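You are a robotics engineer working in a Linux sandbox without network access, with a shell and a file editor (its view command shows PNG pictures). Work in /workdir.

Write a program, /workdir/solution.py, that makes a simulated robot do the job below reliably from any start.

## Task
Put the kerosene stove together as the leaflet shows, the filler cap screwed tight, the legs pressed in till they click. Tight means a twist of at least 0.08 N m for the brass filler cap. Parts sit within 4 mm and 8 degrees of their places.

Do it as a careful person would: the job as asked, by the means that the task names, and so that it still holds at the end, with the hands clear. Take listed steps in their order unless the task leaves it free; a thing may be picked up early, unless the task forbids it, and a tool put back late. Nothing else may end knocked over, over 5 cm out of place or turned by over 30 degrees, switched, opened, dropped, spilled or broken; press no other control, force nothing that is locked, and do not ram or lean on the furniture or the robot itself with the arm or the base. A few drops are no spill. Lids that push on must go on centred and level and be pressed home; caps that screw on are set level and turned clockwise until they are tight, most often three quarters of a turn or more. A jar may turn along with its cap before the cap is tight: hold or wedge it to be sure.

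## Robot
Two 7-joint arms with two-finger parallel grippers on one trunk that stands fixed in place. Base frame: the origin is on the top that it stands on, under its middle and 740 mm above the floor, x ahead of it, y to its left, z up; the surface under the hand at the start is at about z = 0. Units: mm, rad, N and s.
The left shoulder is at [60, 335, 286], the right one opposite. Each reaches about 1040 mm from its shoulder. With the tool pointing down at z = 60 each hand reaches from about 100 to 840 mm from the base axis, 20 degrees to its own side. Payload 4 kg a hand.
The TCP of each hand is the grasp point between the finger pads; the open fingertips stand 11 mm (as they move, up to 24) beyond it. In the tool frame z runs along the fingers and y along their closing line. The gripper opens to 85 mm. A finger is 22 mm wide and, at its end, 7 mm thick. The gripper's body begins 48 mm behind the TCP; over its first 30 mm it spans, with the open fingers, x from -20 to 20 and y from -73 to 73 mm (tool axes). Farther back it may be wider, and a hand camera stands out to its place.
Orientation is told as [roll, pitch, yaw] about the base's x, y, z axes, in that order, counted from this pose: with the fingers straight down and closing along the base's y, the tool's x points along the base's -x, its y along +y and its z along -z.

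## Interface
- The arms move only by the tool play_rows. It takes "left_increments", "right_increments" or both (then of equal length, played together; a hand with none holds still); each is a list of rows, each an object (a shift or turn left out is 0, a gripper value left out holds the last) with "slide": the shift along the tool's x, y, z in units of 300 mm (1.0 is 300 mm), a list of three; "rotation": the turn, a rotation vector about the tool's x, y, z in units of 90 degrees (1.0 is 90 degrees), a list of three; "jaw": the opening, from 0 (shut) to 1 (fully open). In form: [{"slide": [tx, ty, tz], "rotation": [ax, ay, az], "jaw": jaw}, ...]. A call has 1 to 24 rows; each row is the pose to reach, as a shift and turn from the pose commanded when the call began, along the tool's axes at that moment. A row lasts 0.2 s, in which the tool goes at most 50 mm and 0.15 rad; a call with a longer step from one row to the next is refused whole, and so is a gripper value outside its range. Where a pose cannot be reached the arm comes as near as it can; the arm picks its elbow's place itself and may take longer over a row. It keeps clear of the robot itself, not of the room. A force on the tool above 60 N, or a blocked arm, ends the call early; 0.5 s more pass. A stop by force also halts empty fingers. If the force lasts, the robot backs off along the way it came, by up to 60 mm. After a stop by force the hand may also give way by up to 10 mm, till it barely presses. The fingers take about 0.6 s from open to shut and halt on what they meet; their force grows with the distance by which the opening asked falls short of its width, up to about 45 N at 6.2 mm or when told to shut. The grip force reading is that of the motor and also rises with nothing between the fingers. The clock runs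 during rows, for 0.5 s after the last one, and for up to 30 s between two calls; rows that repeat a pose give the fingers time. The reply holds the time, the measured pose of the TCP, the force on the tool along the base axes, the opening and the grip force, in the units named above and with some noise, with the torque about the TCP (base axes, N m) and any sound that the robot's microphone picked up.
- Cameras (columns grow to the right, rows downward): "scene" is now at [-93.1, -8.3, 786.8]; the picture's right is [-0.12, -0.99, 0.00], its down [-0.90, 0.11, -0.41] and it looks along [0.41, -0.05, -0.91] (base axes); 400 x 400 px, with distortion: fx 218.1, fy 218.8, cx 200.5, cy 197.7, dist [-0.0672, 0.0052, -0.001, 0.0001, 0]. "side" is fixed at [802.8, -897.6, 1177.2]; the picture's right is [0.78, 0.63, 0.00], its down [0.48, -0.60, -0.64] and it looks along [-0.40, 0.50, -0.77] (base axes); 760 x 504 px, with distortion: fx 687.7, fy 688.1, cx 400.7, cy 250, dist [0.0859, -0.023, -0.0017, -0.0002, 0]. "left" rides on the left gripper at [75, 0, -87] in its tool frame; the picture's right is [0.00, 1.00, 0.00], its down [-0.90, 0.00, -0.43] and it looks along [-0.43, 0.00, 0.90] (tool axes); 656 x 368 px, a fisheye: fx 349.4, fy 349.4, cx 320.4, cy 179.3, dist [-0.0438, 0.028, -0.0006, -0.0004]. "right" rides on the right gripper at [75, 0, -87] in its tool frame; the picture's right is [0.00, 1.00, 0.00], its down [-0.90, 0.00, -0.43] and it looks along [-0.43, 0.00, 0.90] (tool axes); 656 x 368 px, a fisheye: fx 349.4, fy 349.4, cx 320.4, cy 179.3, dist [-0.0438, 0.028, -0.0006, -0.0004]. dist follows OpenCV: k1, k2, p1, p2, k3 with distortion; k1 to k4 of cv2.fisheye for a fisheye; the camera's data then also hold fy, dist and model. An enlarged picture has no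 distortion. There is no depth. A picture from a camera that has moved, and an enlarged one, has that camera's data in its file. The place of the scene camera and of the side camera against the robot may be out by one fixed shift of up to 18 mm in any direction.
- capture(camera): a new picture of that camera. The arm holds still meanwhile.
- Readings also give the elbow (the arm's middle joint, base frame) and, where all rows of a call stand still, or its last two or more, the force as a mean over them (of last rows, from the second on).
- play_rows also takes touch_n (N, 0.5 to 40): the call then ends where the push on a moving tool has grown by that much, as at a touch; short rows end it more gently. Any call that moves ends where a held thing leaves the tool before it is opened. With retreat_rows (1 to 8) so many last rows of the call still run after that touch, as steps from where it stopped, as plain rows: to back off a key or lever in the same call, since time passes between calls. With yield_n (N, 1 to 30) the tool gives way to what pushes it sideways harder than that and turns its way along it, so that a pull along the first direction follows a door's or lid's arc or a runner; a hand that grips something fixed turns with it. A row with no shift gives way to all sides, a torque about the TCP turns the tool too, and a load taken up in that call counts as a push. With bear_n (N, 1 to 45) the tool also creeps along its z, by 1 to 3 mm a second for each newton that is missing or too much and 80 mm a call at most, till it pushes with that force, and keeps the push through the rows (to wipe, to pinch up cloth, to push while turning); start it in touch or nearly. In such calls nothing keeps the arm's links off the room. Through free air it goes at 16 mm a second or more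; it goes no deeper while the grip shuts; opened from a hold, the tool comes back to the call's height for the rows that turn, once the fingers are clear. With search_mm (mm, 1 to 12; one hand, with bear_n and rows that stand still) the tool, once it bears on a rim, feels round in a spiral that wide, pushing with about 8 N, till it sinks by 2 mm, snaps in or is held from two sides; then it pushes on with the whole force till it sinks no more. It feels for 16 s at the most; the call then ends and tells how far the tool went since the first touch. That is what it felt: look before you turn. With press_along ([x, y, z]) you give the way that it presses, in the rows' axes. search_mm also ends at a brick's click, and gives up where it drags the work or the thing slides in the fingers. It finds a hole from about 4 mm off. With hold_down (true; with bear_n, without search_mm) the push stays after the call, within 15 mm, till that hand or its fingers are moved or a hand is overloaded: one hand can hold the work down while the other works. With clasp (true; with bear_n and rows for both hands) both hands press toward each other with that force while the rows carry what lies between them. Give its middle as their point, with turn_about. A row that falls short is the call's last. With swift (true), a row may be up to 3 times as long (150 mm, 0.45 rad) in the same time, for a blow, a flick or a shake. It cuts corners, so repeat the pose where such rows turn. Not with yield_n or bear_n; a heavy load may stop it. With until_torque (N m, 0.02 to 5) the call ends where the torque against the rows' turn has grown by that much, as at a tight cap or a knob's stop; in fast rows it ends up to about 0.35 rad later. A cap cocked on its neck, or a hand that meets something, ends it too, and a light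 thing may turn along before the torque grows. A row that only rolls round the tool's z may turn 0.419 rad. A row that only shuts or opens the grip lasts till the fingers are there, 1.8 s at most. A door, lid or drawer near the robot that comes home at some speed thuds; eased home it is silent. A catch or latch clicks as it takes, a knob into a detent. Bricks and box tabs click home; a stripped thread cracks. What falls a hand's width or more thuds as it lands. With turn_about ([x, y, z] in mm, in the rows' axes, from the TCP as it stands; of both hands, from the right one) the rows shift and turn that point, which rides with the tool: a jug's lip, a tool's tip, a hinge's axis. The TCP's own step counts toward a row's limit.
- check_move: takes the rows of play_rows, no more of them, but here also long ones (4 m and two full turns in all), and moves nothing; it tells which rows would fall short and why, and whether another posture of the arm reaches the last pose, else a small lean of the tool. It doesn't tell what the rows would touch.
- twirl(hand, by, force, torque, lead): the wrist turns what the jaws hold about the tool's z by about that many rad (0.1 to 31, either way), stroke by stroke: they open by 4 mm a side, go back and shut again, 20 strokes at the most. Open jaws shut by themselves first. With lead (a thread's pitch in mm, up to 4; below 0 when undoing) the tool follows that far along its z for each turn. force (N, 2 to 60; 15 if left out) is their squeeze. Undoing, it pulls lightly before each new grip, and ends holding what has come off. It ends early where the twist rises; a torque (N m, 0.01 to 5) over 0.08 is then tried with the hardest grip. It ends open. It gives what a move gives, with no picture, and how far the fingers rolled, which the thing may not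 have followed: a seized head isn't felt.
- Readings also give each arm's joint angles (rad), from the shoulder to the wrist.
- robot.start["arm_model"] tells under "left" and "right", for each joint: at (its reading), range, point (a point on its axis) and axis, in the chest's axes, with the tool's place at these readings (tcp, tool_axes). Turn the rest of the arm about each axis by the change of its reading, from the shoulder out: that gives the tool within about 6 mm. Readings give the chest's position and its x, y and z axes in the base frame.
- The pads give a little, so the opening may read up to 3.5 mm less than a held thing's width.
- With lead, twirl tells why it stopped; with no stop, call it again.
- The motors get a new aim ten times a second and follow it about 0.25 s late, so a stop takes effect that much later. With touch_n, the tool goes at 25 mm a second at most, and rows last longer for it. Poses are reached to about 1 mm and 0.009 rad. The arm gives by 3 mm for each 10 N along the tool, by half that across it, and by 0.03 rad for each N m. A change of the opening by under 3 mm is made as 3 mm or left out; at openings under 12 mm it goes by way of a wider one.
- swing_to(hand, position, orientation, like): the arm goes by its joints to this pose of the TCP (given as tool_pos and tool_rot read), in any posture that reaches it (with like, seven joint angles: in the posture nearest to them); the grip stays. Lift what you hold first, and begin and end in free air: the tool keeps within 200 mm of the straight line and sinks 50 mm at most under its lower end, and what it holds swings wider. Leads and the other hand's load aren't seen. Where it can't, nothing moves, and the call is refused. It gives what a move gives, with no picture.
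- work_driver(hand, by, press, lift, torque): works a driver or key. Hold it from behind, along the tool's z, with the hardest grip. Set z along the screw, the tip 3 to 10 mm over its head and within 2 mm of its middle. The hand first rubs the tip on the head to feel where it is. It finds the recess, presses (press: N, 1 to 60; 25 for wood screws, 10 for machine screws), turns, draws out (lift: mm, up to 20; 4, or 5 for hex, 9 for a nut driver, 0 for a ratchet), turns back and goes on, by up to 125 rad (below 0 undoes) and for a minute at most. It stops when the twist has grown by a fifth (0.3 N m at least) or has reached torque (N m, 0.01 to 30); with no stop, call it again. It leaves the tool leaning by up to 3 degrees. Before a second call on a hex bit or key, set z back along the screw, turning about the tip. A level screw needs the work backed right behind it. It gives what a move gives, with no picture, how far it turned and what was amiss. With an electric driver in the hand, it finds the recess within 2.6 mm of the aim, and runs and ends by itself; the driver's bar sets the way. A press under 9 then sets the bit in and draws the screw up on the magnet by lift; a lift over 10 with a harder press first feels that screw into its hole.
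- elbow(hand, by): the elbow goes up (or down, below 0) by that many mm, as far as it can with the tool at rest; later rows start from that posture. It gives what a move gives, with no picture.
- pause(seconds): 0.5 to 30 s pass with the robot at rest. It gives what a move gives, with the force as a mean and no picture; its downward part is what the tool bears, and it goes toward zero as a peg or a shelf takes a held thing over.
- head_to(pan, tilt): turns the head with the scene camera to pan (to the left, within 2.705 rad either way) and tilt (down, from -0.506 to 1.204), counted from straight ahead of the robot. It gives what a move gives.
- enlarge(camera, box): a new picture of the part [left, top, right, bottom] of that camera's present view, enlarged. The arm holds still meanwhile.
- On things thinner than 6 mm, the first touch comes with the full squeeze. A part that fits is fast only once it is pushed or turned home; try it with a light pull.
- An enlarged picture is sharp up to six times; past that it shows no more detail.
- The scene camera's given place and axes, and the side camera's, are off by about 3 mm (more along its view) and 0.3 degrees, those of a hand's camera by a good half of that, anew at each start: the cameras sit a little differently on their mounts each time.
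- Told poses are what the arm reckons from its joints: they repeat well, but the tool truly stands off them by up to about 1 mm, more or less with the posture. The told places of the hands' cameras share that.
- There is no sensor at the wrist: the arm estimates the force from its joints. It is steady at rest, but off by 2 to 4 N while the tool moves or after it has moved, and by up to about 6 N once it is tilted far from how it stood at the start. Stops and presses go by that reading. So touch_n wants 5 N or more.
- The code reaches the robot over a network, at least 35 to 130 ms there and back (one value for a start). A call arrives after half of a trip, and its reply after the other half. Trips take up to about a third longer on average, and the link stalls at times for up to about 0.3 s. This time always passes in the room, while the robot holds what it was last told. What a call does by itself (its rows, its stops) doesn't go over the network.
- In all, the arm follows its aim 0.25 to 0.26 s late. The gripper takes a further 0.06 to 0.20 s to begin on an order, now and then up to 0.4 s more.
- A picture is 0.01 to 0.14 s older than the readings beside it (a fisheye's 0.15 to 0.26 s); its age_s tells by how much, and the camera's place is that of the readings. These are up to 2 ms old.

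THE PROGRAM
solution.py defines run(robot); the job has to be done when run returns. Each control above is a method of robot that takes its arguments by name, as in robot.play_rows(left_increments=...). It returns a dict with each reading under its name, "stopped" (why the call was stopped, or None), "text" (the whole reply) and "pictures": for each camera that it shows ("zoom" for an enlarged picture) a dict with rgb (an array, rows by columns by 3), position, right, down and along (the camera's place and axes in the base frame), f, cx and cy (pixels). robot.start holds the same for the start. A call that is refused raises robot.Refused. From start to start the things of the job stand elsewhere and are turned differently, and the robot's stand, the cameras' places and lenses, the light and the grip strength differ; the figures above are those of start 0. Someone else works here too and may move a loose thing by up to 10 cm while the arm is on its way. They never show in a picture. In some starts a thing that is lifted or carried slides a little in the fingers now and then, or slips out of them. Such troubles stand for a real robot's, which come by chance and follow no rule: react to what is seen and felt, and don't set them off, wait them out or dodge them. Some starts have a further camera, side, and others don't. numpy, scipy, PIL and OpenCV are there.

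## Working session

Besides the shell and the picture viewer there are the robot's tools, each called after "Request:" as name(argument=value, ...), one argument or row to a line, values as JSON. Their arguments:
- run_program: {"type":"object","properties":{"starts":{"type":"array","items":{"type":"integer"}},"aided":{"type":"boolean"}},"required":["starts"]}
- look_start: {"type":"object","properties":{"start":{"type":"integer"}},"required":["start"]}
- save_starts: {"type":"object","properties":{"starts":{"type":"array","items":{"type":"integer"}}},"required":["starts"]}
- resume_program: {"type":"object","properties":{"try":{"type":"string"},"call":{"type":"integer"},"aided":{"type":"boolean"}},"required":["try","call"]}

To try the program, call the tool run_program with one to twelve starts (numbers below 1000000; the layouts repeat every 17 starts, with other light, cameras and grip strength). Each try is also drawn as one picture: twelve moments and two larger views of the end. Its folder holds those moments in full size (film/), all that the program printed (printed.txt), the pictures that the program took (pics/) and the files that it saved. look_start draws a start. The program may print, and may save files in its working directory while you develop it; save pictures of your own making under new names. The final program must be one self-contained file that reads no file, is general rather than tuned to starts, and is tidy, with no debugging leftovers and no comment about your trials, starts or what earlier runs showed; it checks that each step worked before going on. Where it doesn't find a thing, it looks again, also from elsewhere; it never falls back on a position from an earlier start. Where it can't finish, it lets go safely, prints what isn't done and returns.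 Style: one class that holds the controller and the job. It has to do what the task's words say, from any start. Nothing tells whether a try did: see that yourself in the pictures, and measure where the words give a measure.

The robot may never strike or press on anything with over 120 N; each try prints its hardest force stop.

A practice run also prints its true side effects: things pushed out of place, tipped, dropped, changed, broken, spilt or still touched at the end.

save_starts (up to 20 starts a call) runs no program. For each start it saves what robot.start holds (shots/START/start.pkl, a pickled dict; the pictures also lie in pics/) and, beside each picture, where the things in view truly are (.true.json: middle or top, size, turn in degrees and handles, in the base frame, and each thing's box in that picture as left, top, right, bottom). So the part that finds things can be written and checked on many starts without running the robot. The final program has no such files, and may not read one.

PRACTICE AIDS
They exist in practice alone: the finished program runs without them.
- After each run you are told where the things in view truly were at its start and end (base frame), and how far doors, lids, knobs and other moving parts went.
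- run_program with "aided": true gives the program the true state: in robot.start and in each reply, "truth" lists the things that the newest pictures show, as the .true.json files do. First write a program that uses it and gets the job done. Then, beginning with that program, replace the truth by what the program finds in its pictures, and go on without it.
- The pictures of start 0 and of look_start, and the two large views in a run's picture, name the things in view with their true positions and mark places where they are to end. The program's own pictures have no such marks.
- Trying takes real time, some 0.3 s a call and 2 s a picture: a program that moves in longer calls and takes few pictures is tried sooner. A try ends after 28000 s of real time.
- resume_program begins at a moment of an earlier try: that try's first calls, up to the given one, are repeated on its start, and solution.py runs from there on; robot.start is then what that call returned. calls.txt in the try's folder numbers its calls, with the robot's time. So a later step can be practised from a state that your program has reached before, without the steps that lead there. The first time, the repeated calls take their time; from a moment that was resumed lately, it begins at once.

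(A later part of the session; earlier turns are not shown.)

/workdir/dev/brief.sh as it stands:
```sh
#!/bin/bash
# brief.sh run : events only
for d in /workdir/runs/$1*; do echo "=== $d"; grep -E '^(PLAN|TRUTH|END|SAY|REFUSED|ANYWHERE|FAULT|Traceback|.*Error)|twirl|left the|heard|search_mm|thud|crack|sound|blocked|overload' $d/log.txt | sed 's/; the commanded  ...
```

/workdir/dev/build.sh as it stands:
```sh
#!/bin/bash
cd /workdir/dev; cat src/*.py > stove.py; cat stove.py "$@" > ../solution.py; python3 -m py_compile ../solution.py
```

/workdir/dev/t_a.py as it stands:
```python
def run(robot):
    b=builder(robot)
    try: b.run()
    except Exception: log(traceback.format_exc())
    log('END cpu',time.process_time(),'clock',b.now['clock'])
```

```bash
cd /workdir/dev; ./brief.sh 027 200; ./brief.sh 026_start8 160 | grep -v "^TRUTH\|^PLAN"; ./brief.sh 026_start14 160 | grep -v "^TRUTH\|^PLAN";  ./brief.sh 026_start12 160 | grep -v "^TRUTH\|^PLAN"; ./build.sh t_dbg.py t_a.py
```

```text
=== /workdir/runs/027_start4
ANYWHERE rest [113, 114, 115, 116] merit 0.58 [229.34 115.5  192.03] axis [ 0.04  0.91 -0.41] 14.3s
PLAN rest [229.34 115.5  192.03] 1 None 0.2s
PLAN rest [229.34 115.5  192.03] 48 None 0.1s
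PLAN rest [229.34 115.5  192.03] 48 None 0.1s
PLAN rest [229.34 115.5  192.03] 48 None 0.1s
PLAN rest [229.34 115.5  192.03] 48 None 0.1s
PLAN rest [229.34 115.5  192.03] 48 ('left', 23.3, 122, 5, 'tilts', 25, 6) 1.0s
PLAN rest [407.45 -75.9    4.45] 1 ('right', 16.7, 103, 122, 'tilts', 45, 45) 1.4s
PLAN rest [  53.39 -219.     15.  ] 1 ('left', 8.7, 69, 122, 'tilts', 15, 15) 1.4s
TRUTH [('iron pot rest', [230.0, 100.0, 197.0], 180.0, 0)] mine [228.89 100.15 196.7 ]
PLAN rest [407.45 -75.9    4.45] 1 ('left', 12.9, 38, 122, 'tilts', 10, 80) 3.2s
PLAN rest [407.45 -75.9    4.45] 48 ('left', 11.7, 40, 122, 'tilts', 30, 60) 4.0s
PLAN rest [407.45 -75.9   15.  ] 1 ('right', 3.3, 7, 122, 'tilts', 0, 0) 2.2s
TRUTH [('iron pot rest', [321.0, 46.0, 197.0], -61.0, 0)] mine [320.32  45.85 196.5 ]
SAY The stove is together.
END cpu 62.513357136 clock 1455.8
=== /workdir/runs/026_start8
  #163 370.0 twirl r [207.0, 29.6, 81.1] [-0.009, -0.004, -0.024] w 40.5 {'by': 0.5, 'force': 40, 'torque': 0.1, 'lead': 3.0}  fingers rolled: 0.017 | strokes: 
  #424 789.2 play_ l [370.6, 26.3, 204.4] [0.007, 0.003, 3.119] w 7.6 {'bear_n': 20, 'press_along': [0.0019999986666669333, -0.0019999946666709335, 0.9999960000
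  #463 859.2 play_ l [257.4, 93.5, 200.1] [0.002, -0.004, -1.597] w 7.6 {'bear_n': 32, 'press_along': [0.0069999428334733904, -0.006999771335574255, 0.999951000
  #500 921.6 play_ l [255.4, -35.9, 199.8] [-0.009, 0.003, 1.026] w 7.6 {'bear_n': 32, 'press_along': [-0.006999942833473392, 0.01599892536039713, 0.99984750596
SAY The stove is together.
END cpu 147.435858777 clock 1161.4
=== /workdir/runs/026_start14
  #166 370.5 twirl l [206.6, 28.5, 81.2] [-0.002, 0.0, -3.133] w 39.5 {'by': 0.5, 'force': 40, 'torque': 0.1, 'lead': 3.0}  fingers rolled: 0.017 | strokes: 3 |
  #441 787.9 play_ l [368.8, 28.0, 199.8] [0.003, 0.007, -3.135] w 7.5 {'bear_n': 32, 'press_along': [-0.010999778168008754, -0.006999519341202206, 0.9999150021
  #481 853.6 play_ l [254.5, 92.7, 200.0] [0.004, -0.005, -1.569] w 7.5 {'bear_n': 32, 'press_along': [0.009999833334166663, -0.00699959283924835, 0.99992550174
  #519 913.5 play_ l [254.7, -36.7, 200.0] [-0.002, 0.005, 1.047] w 7.5 {'bear_n': 32, 'press_along': [-0.008999878500492074, 0.009999428343650328, 0.9999095027
SAY The stove is together.
END cpu 131.820143583 clock 1104.2
=== /workdir/runs/026_start12
  #164 351.3 twirl l [205.3, 28.4, 80.0] [-0.002, -0.007, 3.121] w 40.2 {'by': 0.5, 'force': 40, 'torque': 0.1, 'lead': 3.0}  fingers rolled: 0.035 | strokes: 2
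  #435 768.3 play_ l [365.3, 27.9, 200.1] [0.007, 0.005, 3.136] w 7.7 {'bear_n': 32, 'press_along': [-0.006999942833473393, -0.010999508674544073, 0.99991500219
  #472 827.3 play_ l [253.7, 93.1, 203.2] [0.004, -0.005, -1.571] w 7.7 {'bear_n': 20, 'press_along': [0.0, 0.0009999998333333417, 0.9999995000000419]}  heard: 
  #507 886.0 play_ l [253.6, -37.5, 203.6] [-0.007, 0.005, 1.049] w 7.7 {'bear_n': 20, 'press_along': [-0.0019999986666669333, 1.0842021724855044e-19, 0.9999980
SAY The stove is together.
END cpu 138.535735708 clock 1099.5
```

Request:
run_program(
  starts=[17,18,19,20,21,22],
  aided=true,
)

```text
start 17: the program ran to its end; ended at 1172 s after 644 calls; force stops 0; side effects: none; picture: runs/028_start17/film.png
truly, at the start (base frame, mm): stiff wick middle [188.0, 172.0, 33.0], turned -91.0 degrees; stiff wick middle [188.0, 132.0, 33.0], turned -91.0 degrees; stiff wick middle [187.0, 92.0, 33.0], turned -91.0 degrees; narrow flame tube middle [399.0, 149.0, 40.0], turned -95.0 degrees; brass flame spreader middle [428.0, 350.0, 13.0], turned 141.0 degrees; wide flame tube middle [505.0, 225.0, 44.0], turned 105.0 degrees; stove top ring middle [374.0, -316.0, 8.0], turned -90.0 degrees; iron pot rest middle [271.0, -462.0, 15.0], turned -62.0 degrees; iron pot rest middle [159.0, -487.0, 15.0], turned 105.0 degrees; iron pot rest middle [250.0, -524.0, 15.0], turned -170.0 degrees; brass filler cap middle [275.0, 365.0, 9.0], turned -80.0 degrees; stove leg middle [148.0, -157.0, 74.0], turned -117.0 degrees; stove leg middle [128.0, -197.0, 74.0], turned -117.0 degrees; stove leg middle [107.0, -238.0, 74.0], turned -117.0 degrees; leaflet middle [618.0, -320.0, 133.0], turned -87.0 degrees; stove tank middle [292.0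, -42.0, 45.0], turned -90.0 degrees
truly, at the end (base frame, mm): stiff wick middle [321.0, -59.0, 79.0], turned -120.0 degrees; stiff wick middle [292.0, -76.0, 79.0], turned -121.0 degrees; stiff wick middle [293.0, -8.0, 79.0], turned -106.0 degrees; stiff wick middle [263.0, -25.0, 79.0], turned -106.0 degrees; stiff wick middle [322.0, -25.0, 79.0], turned -121.0 degrees; narrow flame tube middle [292.0, -41.0, 119.0], turned -96.0 degrees; brass flame spreader middle [293.0, -41.0, 165.0], turned 80.0 degrees; wide flame tube middle [293.0, -42.0, 123.0], turned 75.0 degrees; stove top ring middle [292.0, -42.0, 184.0], turned -91.0 degrees; iron pot rest middle [323.0, 9.0, 197.0], turned 59.0 degrees; iron pot rest middle [232.0, -41.0, 197.0], turned 179.0 degrees; iron pot rest middle [322.0, -94.0, 197.0], turned -61.0 degrees; brass filler cap middle [206.0, -41.0, 59.0], turned 27.0 degrees; stove leg middle [367.0, -43.0, 120.0], turned -167.0 degrees; stove leg middle [256.0, 24.0, 120.0], turned -46.0 degrees; stove leg middle [254.0, -106.0, 120.0], turned 74.0 degrees
The stove is together.

start 18: the program ran to its end; ended at 1128 s after 647 calls; force stops 0; side effects: none; picture: runs/028_start18/film.png
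truly, at the start (base frame, mm): stiff wick middle [139.0, 103.0, 33.0], turned -84.0 degrees; stiff wick middle [179.0, 107.0, 33.0], turned -84.0 degrees; stiff wick middle [143.0, 64.0, 33.0], turned -84.0 degrees; stiff wick middle [183.0, 68.0, 33.0], turned -84.0 degrees; stiff wick middle [147.0, 24.0, 33.0], turned -84.0 degrees; stiff wick middle [187.0, 28.0, 33.0], turned -84.0 degrees; narrow flame tube middle [542.0, -3.0, 40.0], turned 2.0 degrees; brass flame spreader middle [266.0, 200.0, 13.0], turned 157.0 degrees; wide flame tube middle [392.0, 159.0, 44.0], turned -120.0 degrees; stove top ring middle [377.0, -348.0, 8.0], turned -90.0 degrees; iron pot rest middle [131.0, -476.0, 15.0], turned -8.0 degrees; iron pot rest middle [195.0, -562.0, 15.0], turned -132.0 degrees; iron pot rest middle [314.0, -585.0, 15.0], turned 49.0 degrees; brass filler cap middle [43.0, 215.0, 9.0], turned 166.0 degrees; stove leg middle [136.0, -270.0, 74.0], turned -56.0 degrees; stove leg middle [161.0, -307.0, 74.0], turned -56.0 degrees
truly, at the end (base frame, mm): stiff wick middle [322.0, -130.0, 79.0], turned -122.0 degrees; stiff wick middle [292.0, -147.0, 79.0], turned -124.0 degrees; stiff wick middle [263.0, -130.0, 79.0], turned -126.0 degrees; stiff wick middle [263.0, -96.0, 79.0], turned -105.0 degrees; stiff wick middle [292.0, -79.0, 79.0], turned -120.0 degrees; stiff wick middle [322.0, -96.0, 79.0], turned -120.0 degrees; narrow flame tube middle [292.0, -113.0, 119.0], turned -29.0 degrees; brass flame spreader middle [292.0, -113.0, 165.0], turned 127.0 degrees; wide flame tube middle [293.0, -112.0, 123.0], turned -89.0 degrees; stove top ring middle [292.0, -113.0, 184.0], turned -90.0 degrees; iron pot rest middle [322.0, -61.0, 197.0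], turned 59.0 degrees; iron pot rest middle [232.0, -113.0, 197.0], turned -180.0 degrees; iron pot rest middle [322.0, -165.0, 197.0], turned -60.0 degrees; brass filler cap middle [206.0, -113.0, 59.0], turned -71.0 degrees; stove leg middle [367.0, -113.0, 120.0], turned -90.0 degrees; stove leg middle [255.0, -48.0, 120.0], turned -15.0 degrees
The stove is together.

start 19: the program ran to its end; ended at 1134 s after 629 calls; force stops 0; side effects: none; picture: runs/028_start19/film.png
truly, at the start (base frame, mm): stiff wick middle [320.0, 251.0, 33.0], turned -83.0 degrees; stiff wick middle [360.0, 256.0, 33.0], turned -83.0 degrees; stiff wick middle [325.0, 211.0, 33.0], turned -83.0 degrees; stiff wick middle [365.0, 216.0, 33.0], turned -83.0 degrees; stiff wick middle [330.0, 172.0, 33.0], turned -83.0 degrees; stiff wick middle [370.0, 177.0, 33.0], turned -83.0 degrees; narrow flame tube middle [266.0, 348.0, 40.0], turned -166.0 degrees; brass flame spreader middle [175.0, 388.0, 13.0], turned 143.0 degrees; wide flame tube middle [458.0, 368.0, 44.0], turned 161.0 degrees; stove top ring middle [377.0, -207.0, 8.0], turned -90.0 degrees; iron pot rest middle [224.0, -316.0, 15.0], turned -159.0 degrees; iron pot rest middle [149.0, -265.0, 15.0], turned -101.0 degrees; iron pot rest middle [158.0, -401.0, 15.0], turned 33.0 degrees; brass filler cap middle [127.0, 139.0, 9.0], turned 156.0 degrees; stove leg middle [134.0, -128.0, 74.0], turned -113.0 degrees; stove leg middle [116.0, -169.0, 74.0], turned -113.0 degrees
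truly, at the end (base frame, mm): stiff wick middle [292.0, -5.0, 79.0], turned -91.0 degrees; stiff wick middle [322.0, 11.0, 79.0], turned -91.0 degrees; stiff wick middle [262.0, 46.0, 79.0], turned -90.0 degrees; stiff wick middle [263.0, 12.0, 79.0], turned -90.0 degrees; stiff wick middle [321.0, 46.0, 79.0], turned -90.0 degrees; stiff wick middle [293.0, 62.0, 79.0], turned -75.0 degrees; narrow flame tube middle [293.0, 28.0, 119.0], turned 179.0 degrees; brass flame spreader middle [293.0, 28.0, 165.0], turned -144.0 degrees; wide flame tube middle [292.0, 28.0, 123.0], turned 99.0 degrees; stove top ring middle [292.0, 28.0, 184.0], turned -90.0 degrees; iron pot rest middle [232.0, 29.0, 197.0], turned 179.0 degrees; iron pot rest middle [323.0, 81.0, 197.0], turned 60.0 degrees; iron pot rest middle [322.0, -24.0, 197.0], turned -61.0 degrees; brass filler cap middle [206.0, 29.0, 59.0], turned 112.0 degrees; stove leg middle [367.0, 28.0, 120.0], turned 30.0 degrees; stove leg middle [255.0, 93.0, 120.0], turned -45.0 degrees
The stove is together.

start 20: the program ran to its end; ended at 3412 s after 1417 calls; force stops 0; side effects: none; picture: runs/028_start20/film.png
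truly, at the start (base frame, mm): stiff wick middle [256.0, -245.0, 33.0], turned -20.0 degrees; stiff wick middle [269.0, -208.0, 33.0], turned -20.0 degrees; stiff wick middle [293.0, -259.0, 33.0], turned -20.0 degrees; stiff wick middle [307.0, -221.0, 33.0], turned -20.0 degrees; stiff wick middle [331.0, -273.0, 33.0], turned -20.0 degrees; stiff wick middle [344.0, -235.0, 33.0], turned -20.0 degrees; narrow flame tube middle [34.0, 165.0, 40.0], turned 87.0 degrees; brass flame spreader middle [49.0, -102.0, 13.0], turned 8.0 degrees; wide flame tube middle [190.0, 1.0, 44.0], turned 101.0 degrees; stove top ring middle [702.0, 23.0, 8.0], turned 0.0 degrees; iron pot rest middle [851.0, -84.0, 15.0], turned 44.0 degrees; iron pot rest middle [756.0, -254.0, 15.0], turned -149.0 degrees; iron pot rest middle [901.0, -263.0, 15.0], turned -52.0 degrees; brass filler cap middle [331.0, 147.0, 9.0], turned 111.0 degrees; stove leg middle [578.0, -205.0, 74.0], turned -28.0 degrees; stove leg middle [618.0, -226.0, 74.0], turned -28.0 degrees
truly, at the end (base frame, mm): stiff wick middle [501.0, -63.0, 79.0], turned 15.0 degrees; stiff wick middle [433.0, -62.0, 79.0], turned 0.0 degrees; stiff wick middle [483.0, -92.0, 79.0], turned -3.0 degrees; stiff wick middle [384.0, -142.0, 29.0], turned 6.0 degrees; stiff wick middle [449.0, -92.0, 79.0], turned -5.0 degrees; stiff wick middle [449.0, -33.0, 79.0], turned -1.0 degrees; narrow flame tube middle [34.0, 165.0, 40.0], turned 87.0 degrees; brass flame spreader middle [49.0, -102.0, 13.0], turned 8.0 degrees; wide flame tube middle [190.0, 1.0, 44.0], turned 101.0 degrees; stove top ring middle [702.0, 23.0, 8.0], turned 0.0 degrees; iron pot rest middle [851.0, -84.0, 15.0], turned 44.0 degrees; iron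 pot rest middle [756.0, -254.0, 15.0], turned -149.0 degrees; iron pot rest middle [901.0, -263.0, 15.0], turned -52.0 degrees; brass filler cap middle [466.0, -148.0, 59.0], turned 82.0 degrees; stove leg middle [578.0, -205.0, 74.0], turned -28.0 degrees; stove leg middle [618.0, -226.0, 74.0], turned -28.0 degrees
one seemed to be
no wick is where one seemed to be
a place cannot be looked at
a place cannot be looked at
no wick is where one seemed to be
no wick is where one seemed to be
a place cannot be looked at
the left arm cannot get out of the way
the left arm cannot get out of the way
the left arm cannot get out of the way
a place cannot be looked at
a place cannot be looked at
the left arm cannot get out of the way
the left arm cannot get out of the way
the left arm cannot get out of the way
a place cannot be looked at
the wick cannot be found
a place cannot be looked at
a place cannot be looked at
no wick is where one seemed to be
no wick is where one seemed to be
no wick is where one seemed to be
the wick cannot be reached
a place cannot be looked at
no wick is where one seemed to be
a place cannot be looked at
a place cannot be looked at
a place cannot be looked at
a place cannot be looked at
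no wick is where one seemed to be
a place cannot be looked at
a place cannot be looked at
a place cannot be looked at
no wick is where one seemed to be
a place cannot be looked at
the wick cannot be reached
a place cannot be looked at
a place cannot be looked at
a place cannot be looked at
no wick is where one seemed to be
no wick is where one seemed to be
a place cannot be looked at
a place cannot be looked at
no wick is where one seemed to be
no wick is where one seemed to be
a place cannot be looked at
a place cannot be looked at
a place cannot be looked at
the wick cannot be found
a place cannot be looked at
a place cannot be looked at
a place cannot be looked at
a place cannot be looked at
no wick is where one seemed to be
no wick is where one seemed to be
no wick is where one seemed to be
no wick is where one seemed to be
a place cannot be looked at
the wick cannot be reached
no wick is where one seemed to be
no wick is where one seemed to be
a place cannot be looked at
no wick is where one seemed to be
a place cannot be looked at
a place cannot be looked at
no wick is where one seemed to be
no wick is where one seemed to be
a place cannot be looked at
a place cannot be looked at
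the wick cannot be reached
a place cannot be looked at
no wick is where one seemed to be
no wick is where one seemed to be
no wick is where one seemed to be
no wick is where one seemed to be
a place cannot be looked at
no wick is where one seemed to be
the wick cannot be reached
giving up on the wick
Not done: wick, narrow tube, spreader, wide tube, leg, leg, leg, ring, rest, rest, rest

start 21: the program ran to its end; ended at 4389 s after 1693 calls; force stops 0; side effects: none; picture: runs/028_start21/film.png
truly, at the start (base frame, mm): stiff wick middle [219.0, 353.0, 33.0], turned -76.0 degrees; stiff wick middle [257.0, 363.0, 33.0], turned -76.0 degrees; stiff wick middle [228.0, 314.0, 33.0], turned -76.0 degrees; stiff wick middle [267.0, 324.0, 33.0], turned -76.0 degrees; stiff wick middle [238.0, 276.0, 33.0], turned -76.0 degrees; stiff wick middle [277.0, 285.0, 33.0], turned -76.0 degrees; narrow flame tube middle [325.0, 407.0, 40.0], turned 103.0 degrees; brass flame spreader middle [462.0, 555.0, 13.0], turned 23.0 degrees; wide flame tube middle [460.0, 395.0, 44.0], turned 53.0 degrees; stove top ring middle [377.0, -136.0, 8.0], turned -90.0 degrees; iron pot rest middle [135.0, -15.0, 15.0], turned -173.0 degrees; iron pot rest middle [54.0, -217.0, 15.0], turned 32.0 degrees; iron pot rest middle [165.0, -246.0, 15.0], turned 132.0 degrees; brass filler cap middle [239.0, 463.0, 9.0], turned -159.0 degrees; stove leg middle [252.0, -95.0, 74.0], turned -103.0 degrees; stove leg middle [242.0, -139.0, 74.0], turned -103.0 degrees
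truly, at the end (base frame, mm): stiff wick middle [219.0, 353.0, 33.0], turned -76.0 degrees; stiff wick middle [257.0, 363.0, 33.0], turned -76.0 degrees; stiff wick middle [228.0, 314.0, 33.0], turned -76.0 degrees; stiff wick middle [267.0, 324.0, 33.0], turned -76.0 degrees; stiff wick middle [238.0, 276.0, 33.0], turned -76.0 degrees; stiff wick middle [277.0, 285.0, 33.0], turned -76.0 degrees; narrow flame tube middle [325.0, 407.0, 40.0], turned 103.0 degrees; brass flame spreader middle [462.0, 555.0, 13.0], turned 23.0 degrees; wide flame tube middle [460.0, 395.0, 44.0], turned 53.0 degrees; stove top ring middle [377.0, -136.0, 8.0], turned -90.0 degrees; iron pot rest middle [135.0, -15.0, 15.0], turned -173.0 degrees; iron pot rest middle [54.0, -217.0, 15.0], turned 32.0 degrees; iron pot rest middle [165.0, -246.0, 15.0], turned 132.0 degrees; brass filler cap middle [476.0, 187.0, 9.0], turned -54.0 degrees; stove leg middle [252.0, -95.0, 74.0], turned -103.0 degrees; stove leg middle [242.0, -139.0, 74.0], turned -103.0 degrees
no spreader is where one seemed to be
the cap slipped out of the left hand
the cap does not go in
the cap does not go in
the cap does not go in
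the cap does not go in
the cap does not go in
the cap does not go in
the cap does not go in
the cap does not go in
the cap does not go in
the cap does not go in
the cap slipped out of the right hand
giving up on the cap
Not done: cap, wick, wick, wick, wick, wick, wick, narrow tube, spreader, wide tube, leg, leg, leg, ring, rest, rest, rest

start 22: the program ran to its end; ended at 1090 s after 626 calls; force stops 0; side effects: none; picture: runs/028_start22/film.png
truly, at the start (base frame, mm): stiff wick middle [241.0, 346.0, 33.0], turned -66.0 degrees; stiff wick middle [278.0, 362.0, 33.0], turned -66.0 degrees; stiff wick middle [257.0, 309.0, 33.0], turned -66.0 degrees; stiff wick middle [293.0, 325.0, 33.0], turned -66.0 degrees; stiff wick middle [273.0, 273.0, 33.0], turned -66.0 degrees; stiff wick middle [309.0, 289.0, 33.0], turned -66.0 degrees; narrow flame tube middle [443.0, 310.0, 40.0], turned 64.0 degrees; brass flame spreader middle [512.0, 500.0, 13.0], turned 110.0 degrees; wide flame tube middle [574.0, 391.0, 44.0], turned 22.0 degrees; stove top ring middle [377.0, -136.0, 8.0], turned -90.0 degrees; iron pot rest middle [338.0, -389.0, 15.0], turned -149.0 degrees; iron pot rest middle [203.0, -238.0, 15.0], turned -95.0 degrees; iron pot rest middle [256.0, -324.0, 15.0], turned 81.0 degrees; brass filler cap middle [115.0, 393.0, 9.0], turned 3.0 degrees; stove leg middle [184.0, -48.0, 74.0], turned -83.0 degrees; stove leg middle [190.0, -93.0, 74.0], turned -83.0 degrees
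truly, at the end (base frame, mm): stiff wick middle [292.0, 64.0, 79.0], turned -75.0 degrees; stiff wick middle [322.0, 82.0, 79.0], turned -71.0 degrees; stiff wick middle [262.0, 116.0, 79.0], turned -75.0 degrees; stiff wick middle [322.0, 116.0, 79.0], turned -75.0 degrees; stiff wick middle [292.0, 132.0, 79.0], turned -76.0 degrees; narrow flame tube middle [292.0, 98.0, 119.0], turned 18.0 degrees; brass flame spreader middle [293.0, 98.0, 165.0], turned 50.0 degrees; wide flame tube middle [293.0, 98.0, 123.0], turned -25.0 degrees; stove top ring middle [292.0, 99.0, 184.0], turned 30.0 degrees; iron pot rest middle [322.0, 46.0, 197.0], turned -60.0 degrees; iron pot rest middle [322.0, 151.0, 197.0], turned 59.0 degrees; iron pot rest middle [232.0, 99.0, 197.0], turned 180.0 degrees; brass filler cap middle [206.0, 99.0, 59.0], turned -34.0 degrees; stove leg middle [367.0, 99.0, 120.0], turned 30.0 degrees; stove leg middle [255.0, 164.0, 120.0], turned 90.0 degrees; stove leg middle [254.0, 34.0, 120.0], turned 93.0 degrees
The stove is together.
```

```bash
cd /workdir/dev; grep -n "CHECKPOINT\|^SAY\|ANYWHERE\|PLAN\|TRUTH\|RELEASED" ../runs/028_start21/log.txt | head -24 | cut -c1-170; echo; awk '/CHECKPOINT .* step 0 cap try 2/{f=1} f' ../runs/028_start21/log.txt | grep -v "^search" | awk '/^PLAN/{g=1} g' | head -60 | cut -c1-190
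```

```text
106:SAY no spreader is where one seemed to be
160:CHECKPOINT 102 step 0 cap try 1 clock 253.8
161:PLAN cap [239.48 463.35   9.  ] 1 ('left', 4.6, 8, 31, 'tilts', 15, 15) 0.8s
175:SAY the cap slipped out of the left hand
178:CHECKPOINT 117 step 0 cap try 2 clock 287.2
185:PLAN cap [278.72 555.5    9.  ] 1 ('left', 3.3, 7, 31, 'tilts', 0, 0) 1.0s
362:SAY the cap does not go in
376:CHECKPOINT 278 step 0 cap try 3 clock 698.5
377:PLAN cap [469.62 192.19   9.  ] 1 ('right', 1.5, 7, 31, 'tilts', 0, 0) 0.7s
569:SAY the cap does not go in
583:CHECKPOINT 448 step 0 cap try 4 clock 1119.2
584:PLAN cap [469.62 192.19   9.  ] 1 ('right', 1.9, 7, 31, 'tilts', 0, 0) 0.9s
752:SAY the cap does not go in
767:CHECKPOINT 595 step 0 cap try 5 clock 1508.1
768:PLAN cap [469.62 192.19   9.  ] 1 ('right', 2.9, 7, 31, 'tilts', 0, 0) 0.8s
935:SAY the cap does not go in
949:CHECKPOINT 740 step 0 cap try 6 clock 1897.2
950:PLAN cap [469.62 192.19   9.  ] 1 ('left', 4.1, 7, 31, 'tilts', 0, 0) 2.7s
1124:SAY the cap does not go in
1138:CHECKPOINT 892 step 0 cap try 7 clock 2299.6
1139:PLAN cap [469.62 192.19   9.  ] 1 ('right', 4.7, 7, 31, 'tilts', 0, 0) 3.3s
1330:SAY the cap does not go in
1344:CHECKPOINT 1061 step 0 cap try 8 clock 2728.5
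1345:PLAN cap [469.62 192.19   9.  ] 1 ('right', 4.9, 7, 31, 'tilts', 0, 0) 3.0s

PLAN cap [278.72 555.5    9.  ] 1 ('left', 3.3, 7, 31, 'tilts', 0, 0) 1.0s
  #124 302.9 play_ l [252.6, 599.2, 160.6] [0.004, 0.345, 2.094] F [-1.2, 1.0, -0.6] w 38.8   
  #125 304.9 swing l [279.1, 555.9, 139.5] [-0.005, 0.0, 1.573] F [0.5, 1.7, -0.8] w 38.8  [-0.799, 0.272, 0.012, 2.178, -0.01, 0.689, 2.388] 
  view 32 left zoom 3.0
  fit cap [32] s=0.63 at [279.19 554.68   0.22] moved [ 0.47 -0.83  0.22] [0. 0. 0.]
  #128 307.7 play_ l [278.6, 554.3, 50.9] [-0.004, 0.002, 1.573] F [-1.2, 2.3, -1.3] w 38.8   
  view 33 left zoom 1.9
  fit cap [32, 33] s=0.67 at [279.21 554.54   0.51] moved [ 0.02 -0.14  0.29] [0. 0. 0.]
  #131 310.9 play_ l [278.9, 554.7, 30.0] [-0.004, 0.002, 1.573] F [-0.1, 1.6, -1.8] w 38.8 {'touch_n': 9}  
  #132 312.4 play_ l [279.0, 554.8, 30.1] [-0.004, 0.002, 1.573] F [-0.1, 1.8, -1.7] w 25.3   
  #133 314.9 play_ l [278.9, 554.2, 75.1] [-0.005, 0.002, 1.573] F [-1.7, 2.4, -2.3] w 25.3 {'touch_n': 20}  
  #134 316.1 play_ l [279.0, 553.8, 135.3] [0.0, -0.002, 1.572] F [0.0, 1.1, -2.9] w 25.3   
  #135 319.1 swing l [356.2, 301.5, 135.2] [-0.004, 0.0, 0.659] F [0.6, 2.5, -1.7] w 25.3  [0.031, 0.253, -0.066, 2.231, 0.023, 0.656, 2.368] 
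  #136 322.2 swing l [216.2, 94.6, 134.6] [-0.003, 0.002, -0.256] F [-1.1, 2.4, -3.5] w 25.3  [0.918, 0.227, -0.068, 2.272, 0.019, 0.642, 2.4] 
  #137 323.5 play_ l [216.3, 95.0, 117.4] [-0.003, 0.002, -0.256] F [0.0, 2.6, -0.7] w 25.3 {'touch_n': 14}  
  #138 324.6 pause l [216.3, 95.1, 117.5] [-0.003, 0.002, -0.256] F [0.0, 2.7, -0.7] w 25.3   
  view 34 left zoom 1.7
  fit cap [34] s=0.69 at [217.75  94.01  86.98] moved [ 1.73 -1.07 -0.94] [-0.01 -0.99  0.  ]
  fit tank [34] s=0.67 at [293.03  98.05  -0.07] moved [ 0.74  0.23 -0.  ] [-0.   -0.   -0.03]
  #140 326.3 play_ l [205.5, 99.1, 117.2] [-0.002, 0.018, -0.256] F [1.6, 2.4, -1.1] w 25.3 {'touch_n': 14}  
  #141 327.8 play_ l [206.2, 98.5, 95.4] [-0.002, 0.018, -0.256] F [-2.1, 2.0, -1.2] w 25.3 {'touch_n': 14}  
  #142 329.8 play_ l [206.3, 98.3, 92.3] [-0.002, 0.018, -0.256] F [-1.1, 1.2, 0.4] w 25.3 {'touch_n': 7}  stopped in row 7 (left hand): the force on the tool changed by as much as was asked
  #143 331.3 play_ l [206.3, 98.2, 92.3] [-0.002, 0.018, -0.256] F [-1.0, 1.2, 0.0] w 25.3 {'touch_n': 8}  stopped in row 5 (left hand): the force on the tool changed by as much as was asked
  #144 348.4 play_ l [205.0, 100.2, 92.3] [-0.011, 0.019, -0.279] F [-2.8, -0.6, 5.5] w 25.3 {'bear_n': 9, 'press_along': [-0.01799902801574628, 0.0019996746756308333, 0.9998360046986107], '
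  #145 351.1 play_ l [205.9, 101.1, 92.4] [-0.009, 0.019, -0.258] F [-1.9, 1.4, 2.2] w 25.3 {'bear_n': 2, 'press_along': [-0.018998856853967315, 0.01099779276777796, 0.9997590169598268]}  
  #146 352.1 play_ l [205.0, 102.8, 107.4] [-0.006, 0.02, -0.258] F [-1.1, 1.0, -2.1] w 25.3   
  #147 353.4 swing l [215.4, 96.4, 132.5] [-0.005, 0.023, -0.258] F [-0.7, 2.1, -2.6] w 25.3  [0.911, 0.237, -0.058, 2.269, -0.007, 0.649, 2.438] 
  #148 354.6 pause l [215.6, 96.3, 132.6] [-0.005, 0.021, -0.258] F [-0.7, 2.1, -2.7] w 25.3   
  view 35 left zoom 1.8
  fit cap [35] s=0.68 at [216.34  95.19 102.23] moved [ 1.57 -1.18 -0.79] [-0.24 -0.95  0.01]
  fit cap [35] s=0.69 at [216.41  95.19 102.21] moved [-0.06 -0.11  0.16] [-0.2  -0.27  0.  ]
  fit tank [35] s=0.70 at [292.89  98.09   0.03] moved [-0.14  0.04  0.1 ] [-0.   -0.    0.02]
  #150 356.4 play_ l [206.1, 99.4, 132.1] [-0.005, 0.021, -0.258] F [0.4, 0.8, -1.6] w 25.3 {'touch_n': 14}  
  #151 358.5 play_ l [205.9, 98.2, 95.7] [-0.005, 0.023, -0.258] F [-0.9, 1.9, -2.1] w 25.3 {'touch_n': 14}  
  #152 359.4 play_ l [206.7, 98.5, 95.5] [-0.005, 0.021, -0.259] F [-0.6, 2.2, -2.2] w 25.3 {'touch_n': 14}  
  #153 360.4 play_ l [206.7, 98.5, 95.5] [-0.005, 0.021, -0.259] F [-0.7, 2.1, -2.2] w 25.3 {'touch_n': 14}  
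  #154 361.2 play_ l [205.6, 99.4, 95.4] [-0.005, 0.021, -0.259] F [-0.4, 1.7, -2.2] w 25.3 {'touch_n': 14}  
  #155 363.3 play_ l [206.1, 98.9, 92.3] [-0.005, 0.021, -0.259] F [-0.9, 2.3, -1.7] w 25.3 {'touch_n': 7}  stopped in row 7 (left hand): the force on the tool changed by as much as was aske
  #156 364.8 play_ l [206.1, 98.8, 92.3] [-0.005, 0.021, -0.259] F [-0.8, 2.4, -1.9] w 25.3 {'touch_n': 8}  stopped in row 5 (left hand): the force on the tool changed by as much as was aske
  #157 382.1 play_ l [207.8, 99.0, 92.2] [-0.002, 0.018, -0.243] F [0.2, 5.6, 7.3] w 25.3 {'bear_n': 9, 'press_along': [-0.02099845653403382, 0.004998876711802562, 0.9997670108854405], 'sear
  #158 384.7 play_ l [208.1, 98.2, 92.3] [-0.002, 0.017, -0.251] F [1.0, 3.4, 4.3] w 25.3 {'bear_n': 2, 'press_along': [-0.01799902801574628, 0.001999674675630833, 0.9998360046986104]}  
  #159 385.8 play_ l [208.4, 97.9, 107.1] [-0.009, 0.016, -0.262] F [-0.9, 2.5, -2.8] w 25.3   
  #160 387.1 swing l [215.7, 95.7, 132.8] [0.0, 0.019, -0.262] F [-1.0, 1.1, -1.1] w 25.3  [0.918, 0.239, -0.056, 2.265, 0.0, 0.651, 2.429] 
  #161 388.2 pause l [215.6, 96.0, 132.3] [0.0, 0.019, -0.26] F [-1.0, 1.1, -1.1] w 25.3   
  view 36 left zoom 1.8
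  fit cap [36] s=0.69 at [216.63  94.85 102.15] moved [ 1.77 -1.35 -0.57] [-0.55 -0.98 -0.  ]
  fit cap [36] s=0.71 at [216.73  94.84 102.1 ] moved [ 0.3  -0.17  0.16] [-0.36 -0.43  0.  ]
  fit tank [36] s=0.71 at [293.    97.98   0.29] moved [ 0.11 -0.11  0.36] [-0.    0.   -0.02]
  #163 390.0 play_ l [207.4, 99.3, 132.2] [0.0, 0.019, -0.26] F [0.6, 2.1, -3.3] w 25.3 {'touch_n': 14}  
  #164 392.1 play_ l [206.1, 98.0, 95.7] [0.0, 0.019, -0.26] F [-0.3, 1.1, -1.1] w 25.3 {'touch_n': 14}  
  #165 392.9 play_ l [207.5, 98.5, 95.5] [0.0, 0.019, -0.26] F [-0.4, 1.3, -0.8] w 25.3 {'touch_n': 14}  
  #166 393.8 play_ l [207.4, 98.5, 95.4] [0.0, 0.019, -0.26] F [-0.4, 1.3, -0.9] w 25.3 {'touch_n': 14}  
  #167 395.8 play_ l [206.7, 98.4, 92.2] [0.0, 0.019, -0.26] F [-1.0, 0.2, -0.6] w 25.3 {'touch_n': 7}  stopped in row 7 (left hand): the force on the tool changed by as much as was asked; t
  #168 397.3 play_ l [206.7, 98.4, 92.2] [0.0, 0.019, -0.26] F [-0.8, 0.4, -0.8] w 25.3 {'touch_n': 8}  stopped in row 5 (left hand): the force on the tool changed by as much as was asked; t
  #169 414.4 play_ l [204.9, 100.7, 91.9] [-0.004, 0.014, -0.276] F [-2.9, -1.6, 5.9] w 24.9 {'bear_n': 9, 'press_along': [-0.01899885685396732, 0.0, 0.9998195054299763], 'search_mm': 3.5}  
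  #170 417.0 play_ l [205.6, 102.6, 92.2] [-0.003, 0.017, -0.258] F [-1.7, -0.9, 1.8] w 24.9 {'bear_n': 2, 'press_along': [-0.013999542671148514, 0.003999597340789807, 0.999894002395309]}  
  #171 418.1 play_ l [205.0, 103.6, 106.7] [-0.002, 0.019, -0.258] F [0.6, 1.8, -2.4] w 24.9   
  #172 419.4 swing l [215.8, 96.3, 132.6] [0.005, 0.023, -0.258] F [0.7, 1.7, -2.0] w 24.9  [0.918, 0.241, -0.058, 2.262, 0.005, 0.658, 2.421] 
  #173 420.5 pause l [215.7, 96.6, 132.3] [0.005, 0.023, -0.256] F [0.6, 1.7, -2.1] w 24.9   
  view 37 left zoom 1.8
```

```bash
cd /workdir/dev; grep -n "CHECKPOINT\|^SAY\|ANYWHERE\|PLAN\|TRUTH" ../runs/028_start20/log.txt | grep -v "seemed to be\|cannot be looked" | head -60 | cut -c1-170
```

```text
159:CHECKPOINT 108 step 0 cap try 1 clock 282.6
160:PLAN cap [330.5  147.17   9.  ] 1 ('right', 1.1, 7, 31, 'tilts', 0, 0) 0.6s
189:TRUTH [('brass filler cap', [466.0, -148.0, 65.0], 81.0, 0)] mine [ 466.63 -148.04   65.42]
237:TRUTH [('brass filler cap', [466.0, -148.0, 59.0], 82.0, 0)] mine [ 465.1  -148.03   59.42]
238:CHECKPOINT 178 step 1 wick try 1 clock 393.9
239:PLAN wick [ 343.7  -235.05   33.  ] 2 ('left', 9.8, 7, 37, 'tilts', 0, 0) 22.5s
269:TRUTH [('stiff wick', [449.0, -33.0, 79.0], -1.0, 0)] mine [448.46 -31.9   79.18]
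270:CHECKPOINT 204 step 2 wick try 1 clock 456.5
271:PLAN wick [ 306.17 -221.22   33.  ] 2 ('left', 9.2, 7, 37, 'tilts', 0, 0) 4.7s
285:SAY the wick slipped out of the left hand
288:CHECKPOINT 219 step 2 wick try 2 clock 481.9
312:ANYWHERE wick [42, 43, 44, 45] merit 0.20 [461.14 -35.04  99.32] axis [ 0.17  0.64 -0.75] 7.9s
373:ANYWHERE wick [58, 59, 60, 61] merit 0.18 [457.27 -40.28  85.3 ] axis [ 0.76  0.65 -0.04] 7.6s
387:ANYWHERE wick [62, 63, 64, 65] merit 0.43 [946.82 166.28  57.2 ] axis [ 0.01 -0.49 -0.87] 8.5s
388:PLAN wick [946.82 166.28  57.2 ] 2 None 0.4s
389:PLAN wick [946.82 166.28  57.2 ] 8 None 0.4s
390:PLAN wick [946.82 166.28  57.2 ] 8 None 0.4s
391:PLAN wick [946.82 166.28  57.2 ] 8 None 0.3s
392:PLAN wick [946.82 166.28  57.2 ] 8 None 0.3s
393:PLAN wick [946.82 166.28  57.2 ] 8 None 0.0s
394:PLAN wick [946.82 166.28  57.2 ] 8 None 0.0s
395:PLAN wick [946.82 166.28  57.2 ] 8 None 0.0s
396:PLAN wick [946.82 166.28  57.2 ] 8 None 0.0s
397:PLAN wick [ 268.64 -207.38   33.  ] 2 ('left', 10.6, 7, 37, 'tilts', 0, 0) 4.7s
430:TRUTH [('stiff wick', [433.0, -62.0, 79.0], 0.0, 0)] mine [432.21 -61.26  79.22]
431:CHECKPOINT 349 step 3 wick try 1 clock 778.0
432:PLAN wick [946.82 166.28  57.2 ] 2 None 0.3s
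433:PLAN wick [946.82 166.28  57.2 ] 8 None 0.3s
434:PLAN wick [946.82 166.28  57.2 ] 8 None 0.4s
435:PLAN wick [946.82 166.28  57.2 ] 8 None 0.4s
436:PLAN wick [946.82 166.28  57.2 ] 8 None 0.4s
437:PLAN wick [946.82 166.28  57.2 ] 8 None 0.0s
438:PLAN wick [946.82 166.28  57.2 ] 8 None 0.0s
439:PLAN wick [946.82 166.28  57.2 ] 8 None 0.0s
440:PLAN wick [946.82 166.28  57.2 ] 8 None 0.0s
441:PLAN wick [ 329.86 -272.58   33.  ] 2 ('left', 9.3, 7, 37, 'tilts', 0, 0) 4.5s
469:TRUTH [('stiff wick', [449.0, -92.0, 79.0], -5.0, 0)] mine [449.03 -91.7   79.29]
470:CHECKPOINT 373 step 4 wick try 1 clock 823.9
471:PLAN wick [946.82 166.28  57.2 ] 2 None 0.4s
472:PLAN wick [946.82 166.28  57.2 ] 8 None 0.4s
473:PLAN wick [946.82 166.28  57.2 ] 8 None 0.4s
474:PLAN wick [946.82 166.28  57.2 ] 8 None 0.3s
475:PLAN wick [946.82 166.28  57.2 ] 8 None 0.3s
476:PLAN wick [946.82 166.28  57.2 ] 8 None 0.0s
477:PLAN wick [946.82 166.28  57.2 ] 8 None 0.0s
478:PLAN wick [946.82 166.28  57.2 ] 8 None 0.0s
479:PLAN wick [946.82 166.28  57.2 ] 8 None 0.0s
480:PLAN wick [ 292.33 -258.75   33.  ] 2 ('left', 9.1, 7, 37, 'tilts', 0, 0) 4.5s
513:TRUTH [('stiff wick', [483.0, -92.0, 79.0], -3.0, 0)] mine [482.3  -91.13  79.33]
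514:CHECKPOINT 402 step 5 wick try 1 clock 873.6
515:PLAN wick [946.82 166.28  57.2 ] 2 None 0.3s
516:PLAN wick [946.82 166.28  57.2 ] 8 None 0.4s
517:PLAN wick [946.82 166.28  57.2 ] 8 None 0.3s
518:PLAN wick [946.82 166.28  57.2 ] 8 None 0.3s
519:PLAN wick [946.82 166.28  57.2 ] 8 None 0.4s
520:PLAN wick [946.82 166.28  57.2 ] 8 None 0.0s
521:PLAN wick [946.82 166.28  57.2 ] 8 None 0.0s
522:PLAN wick [946.82 166.28  57.2 ] 8 None 0.0s
523:PLAN wick [946.82 166.28  57.2 ] 8 None 0.0s
524:PLAN wick [ 254.8  -244.91   33.  ] 2 ('left', 9.1, 7, 37, 'tilts', 0, 0) 4.0s
```

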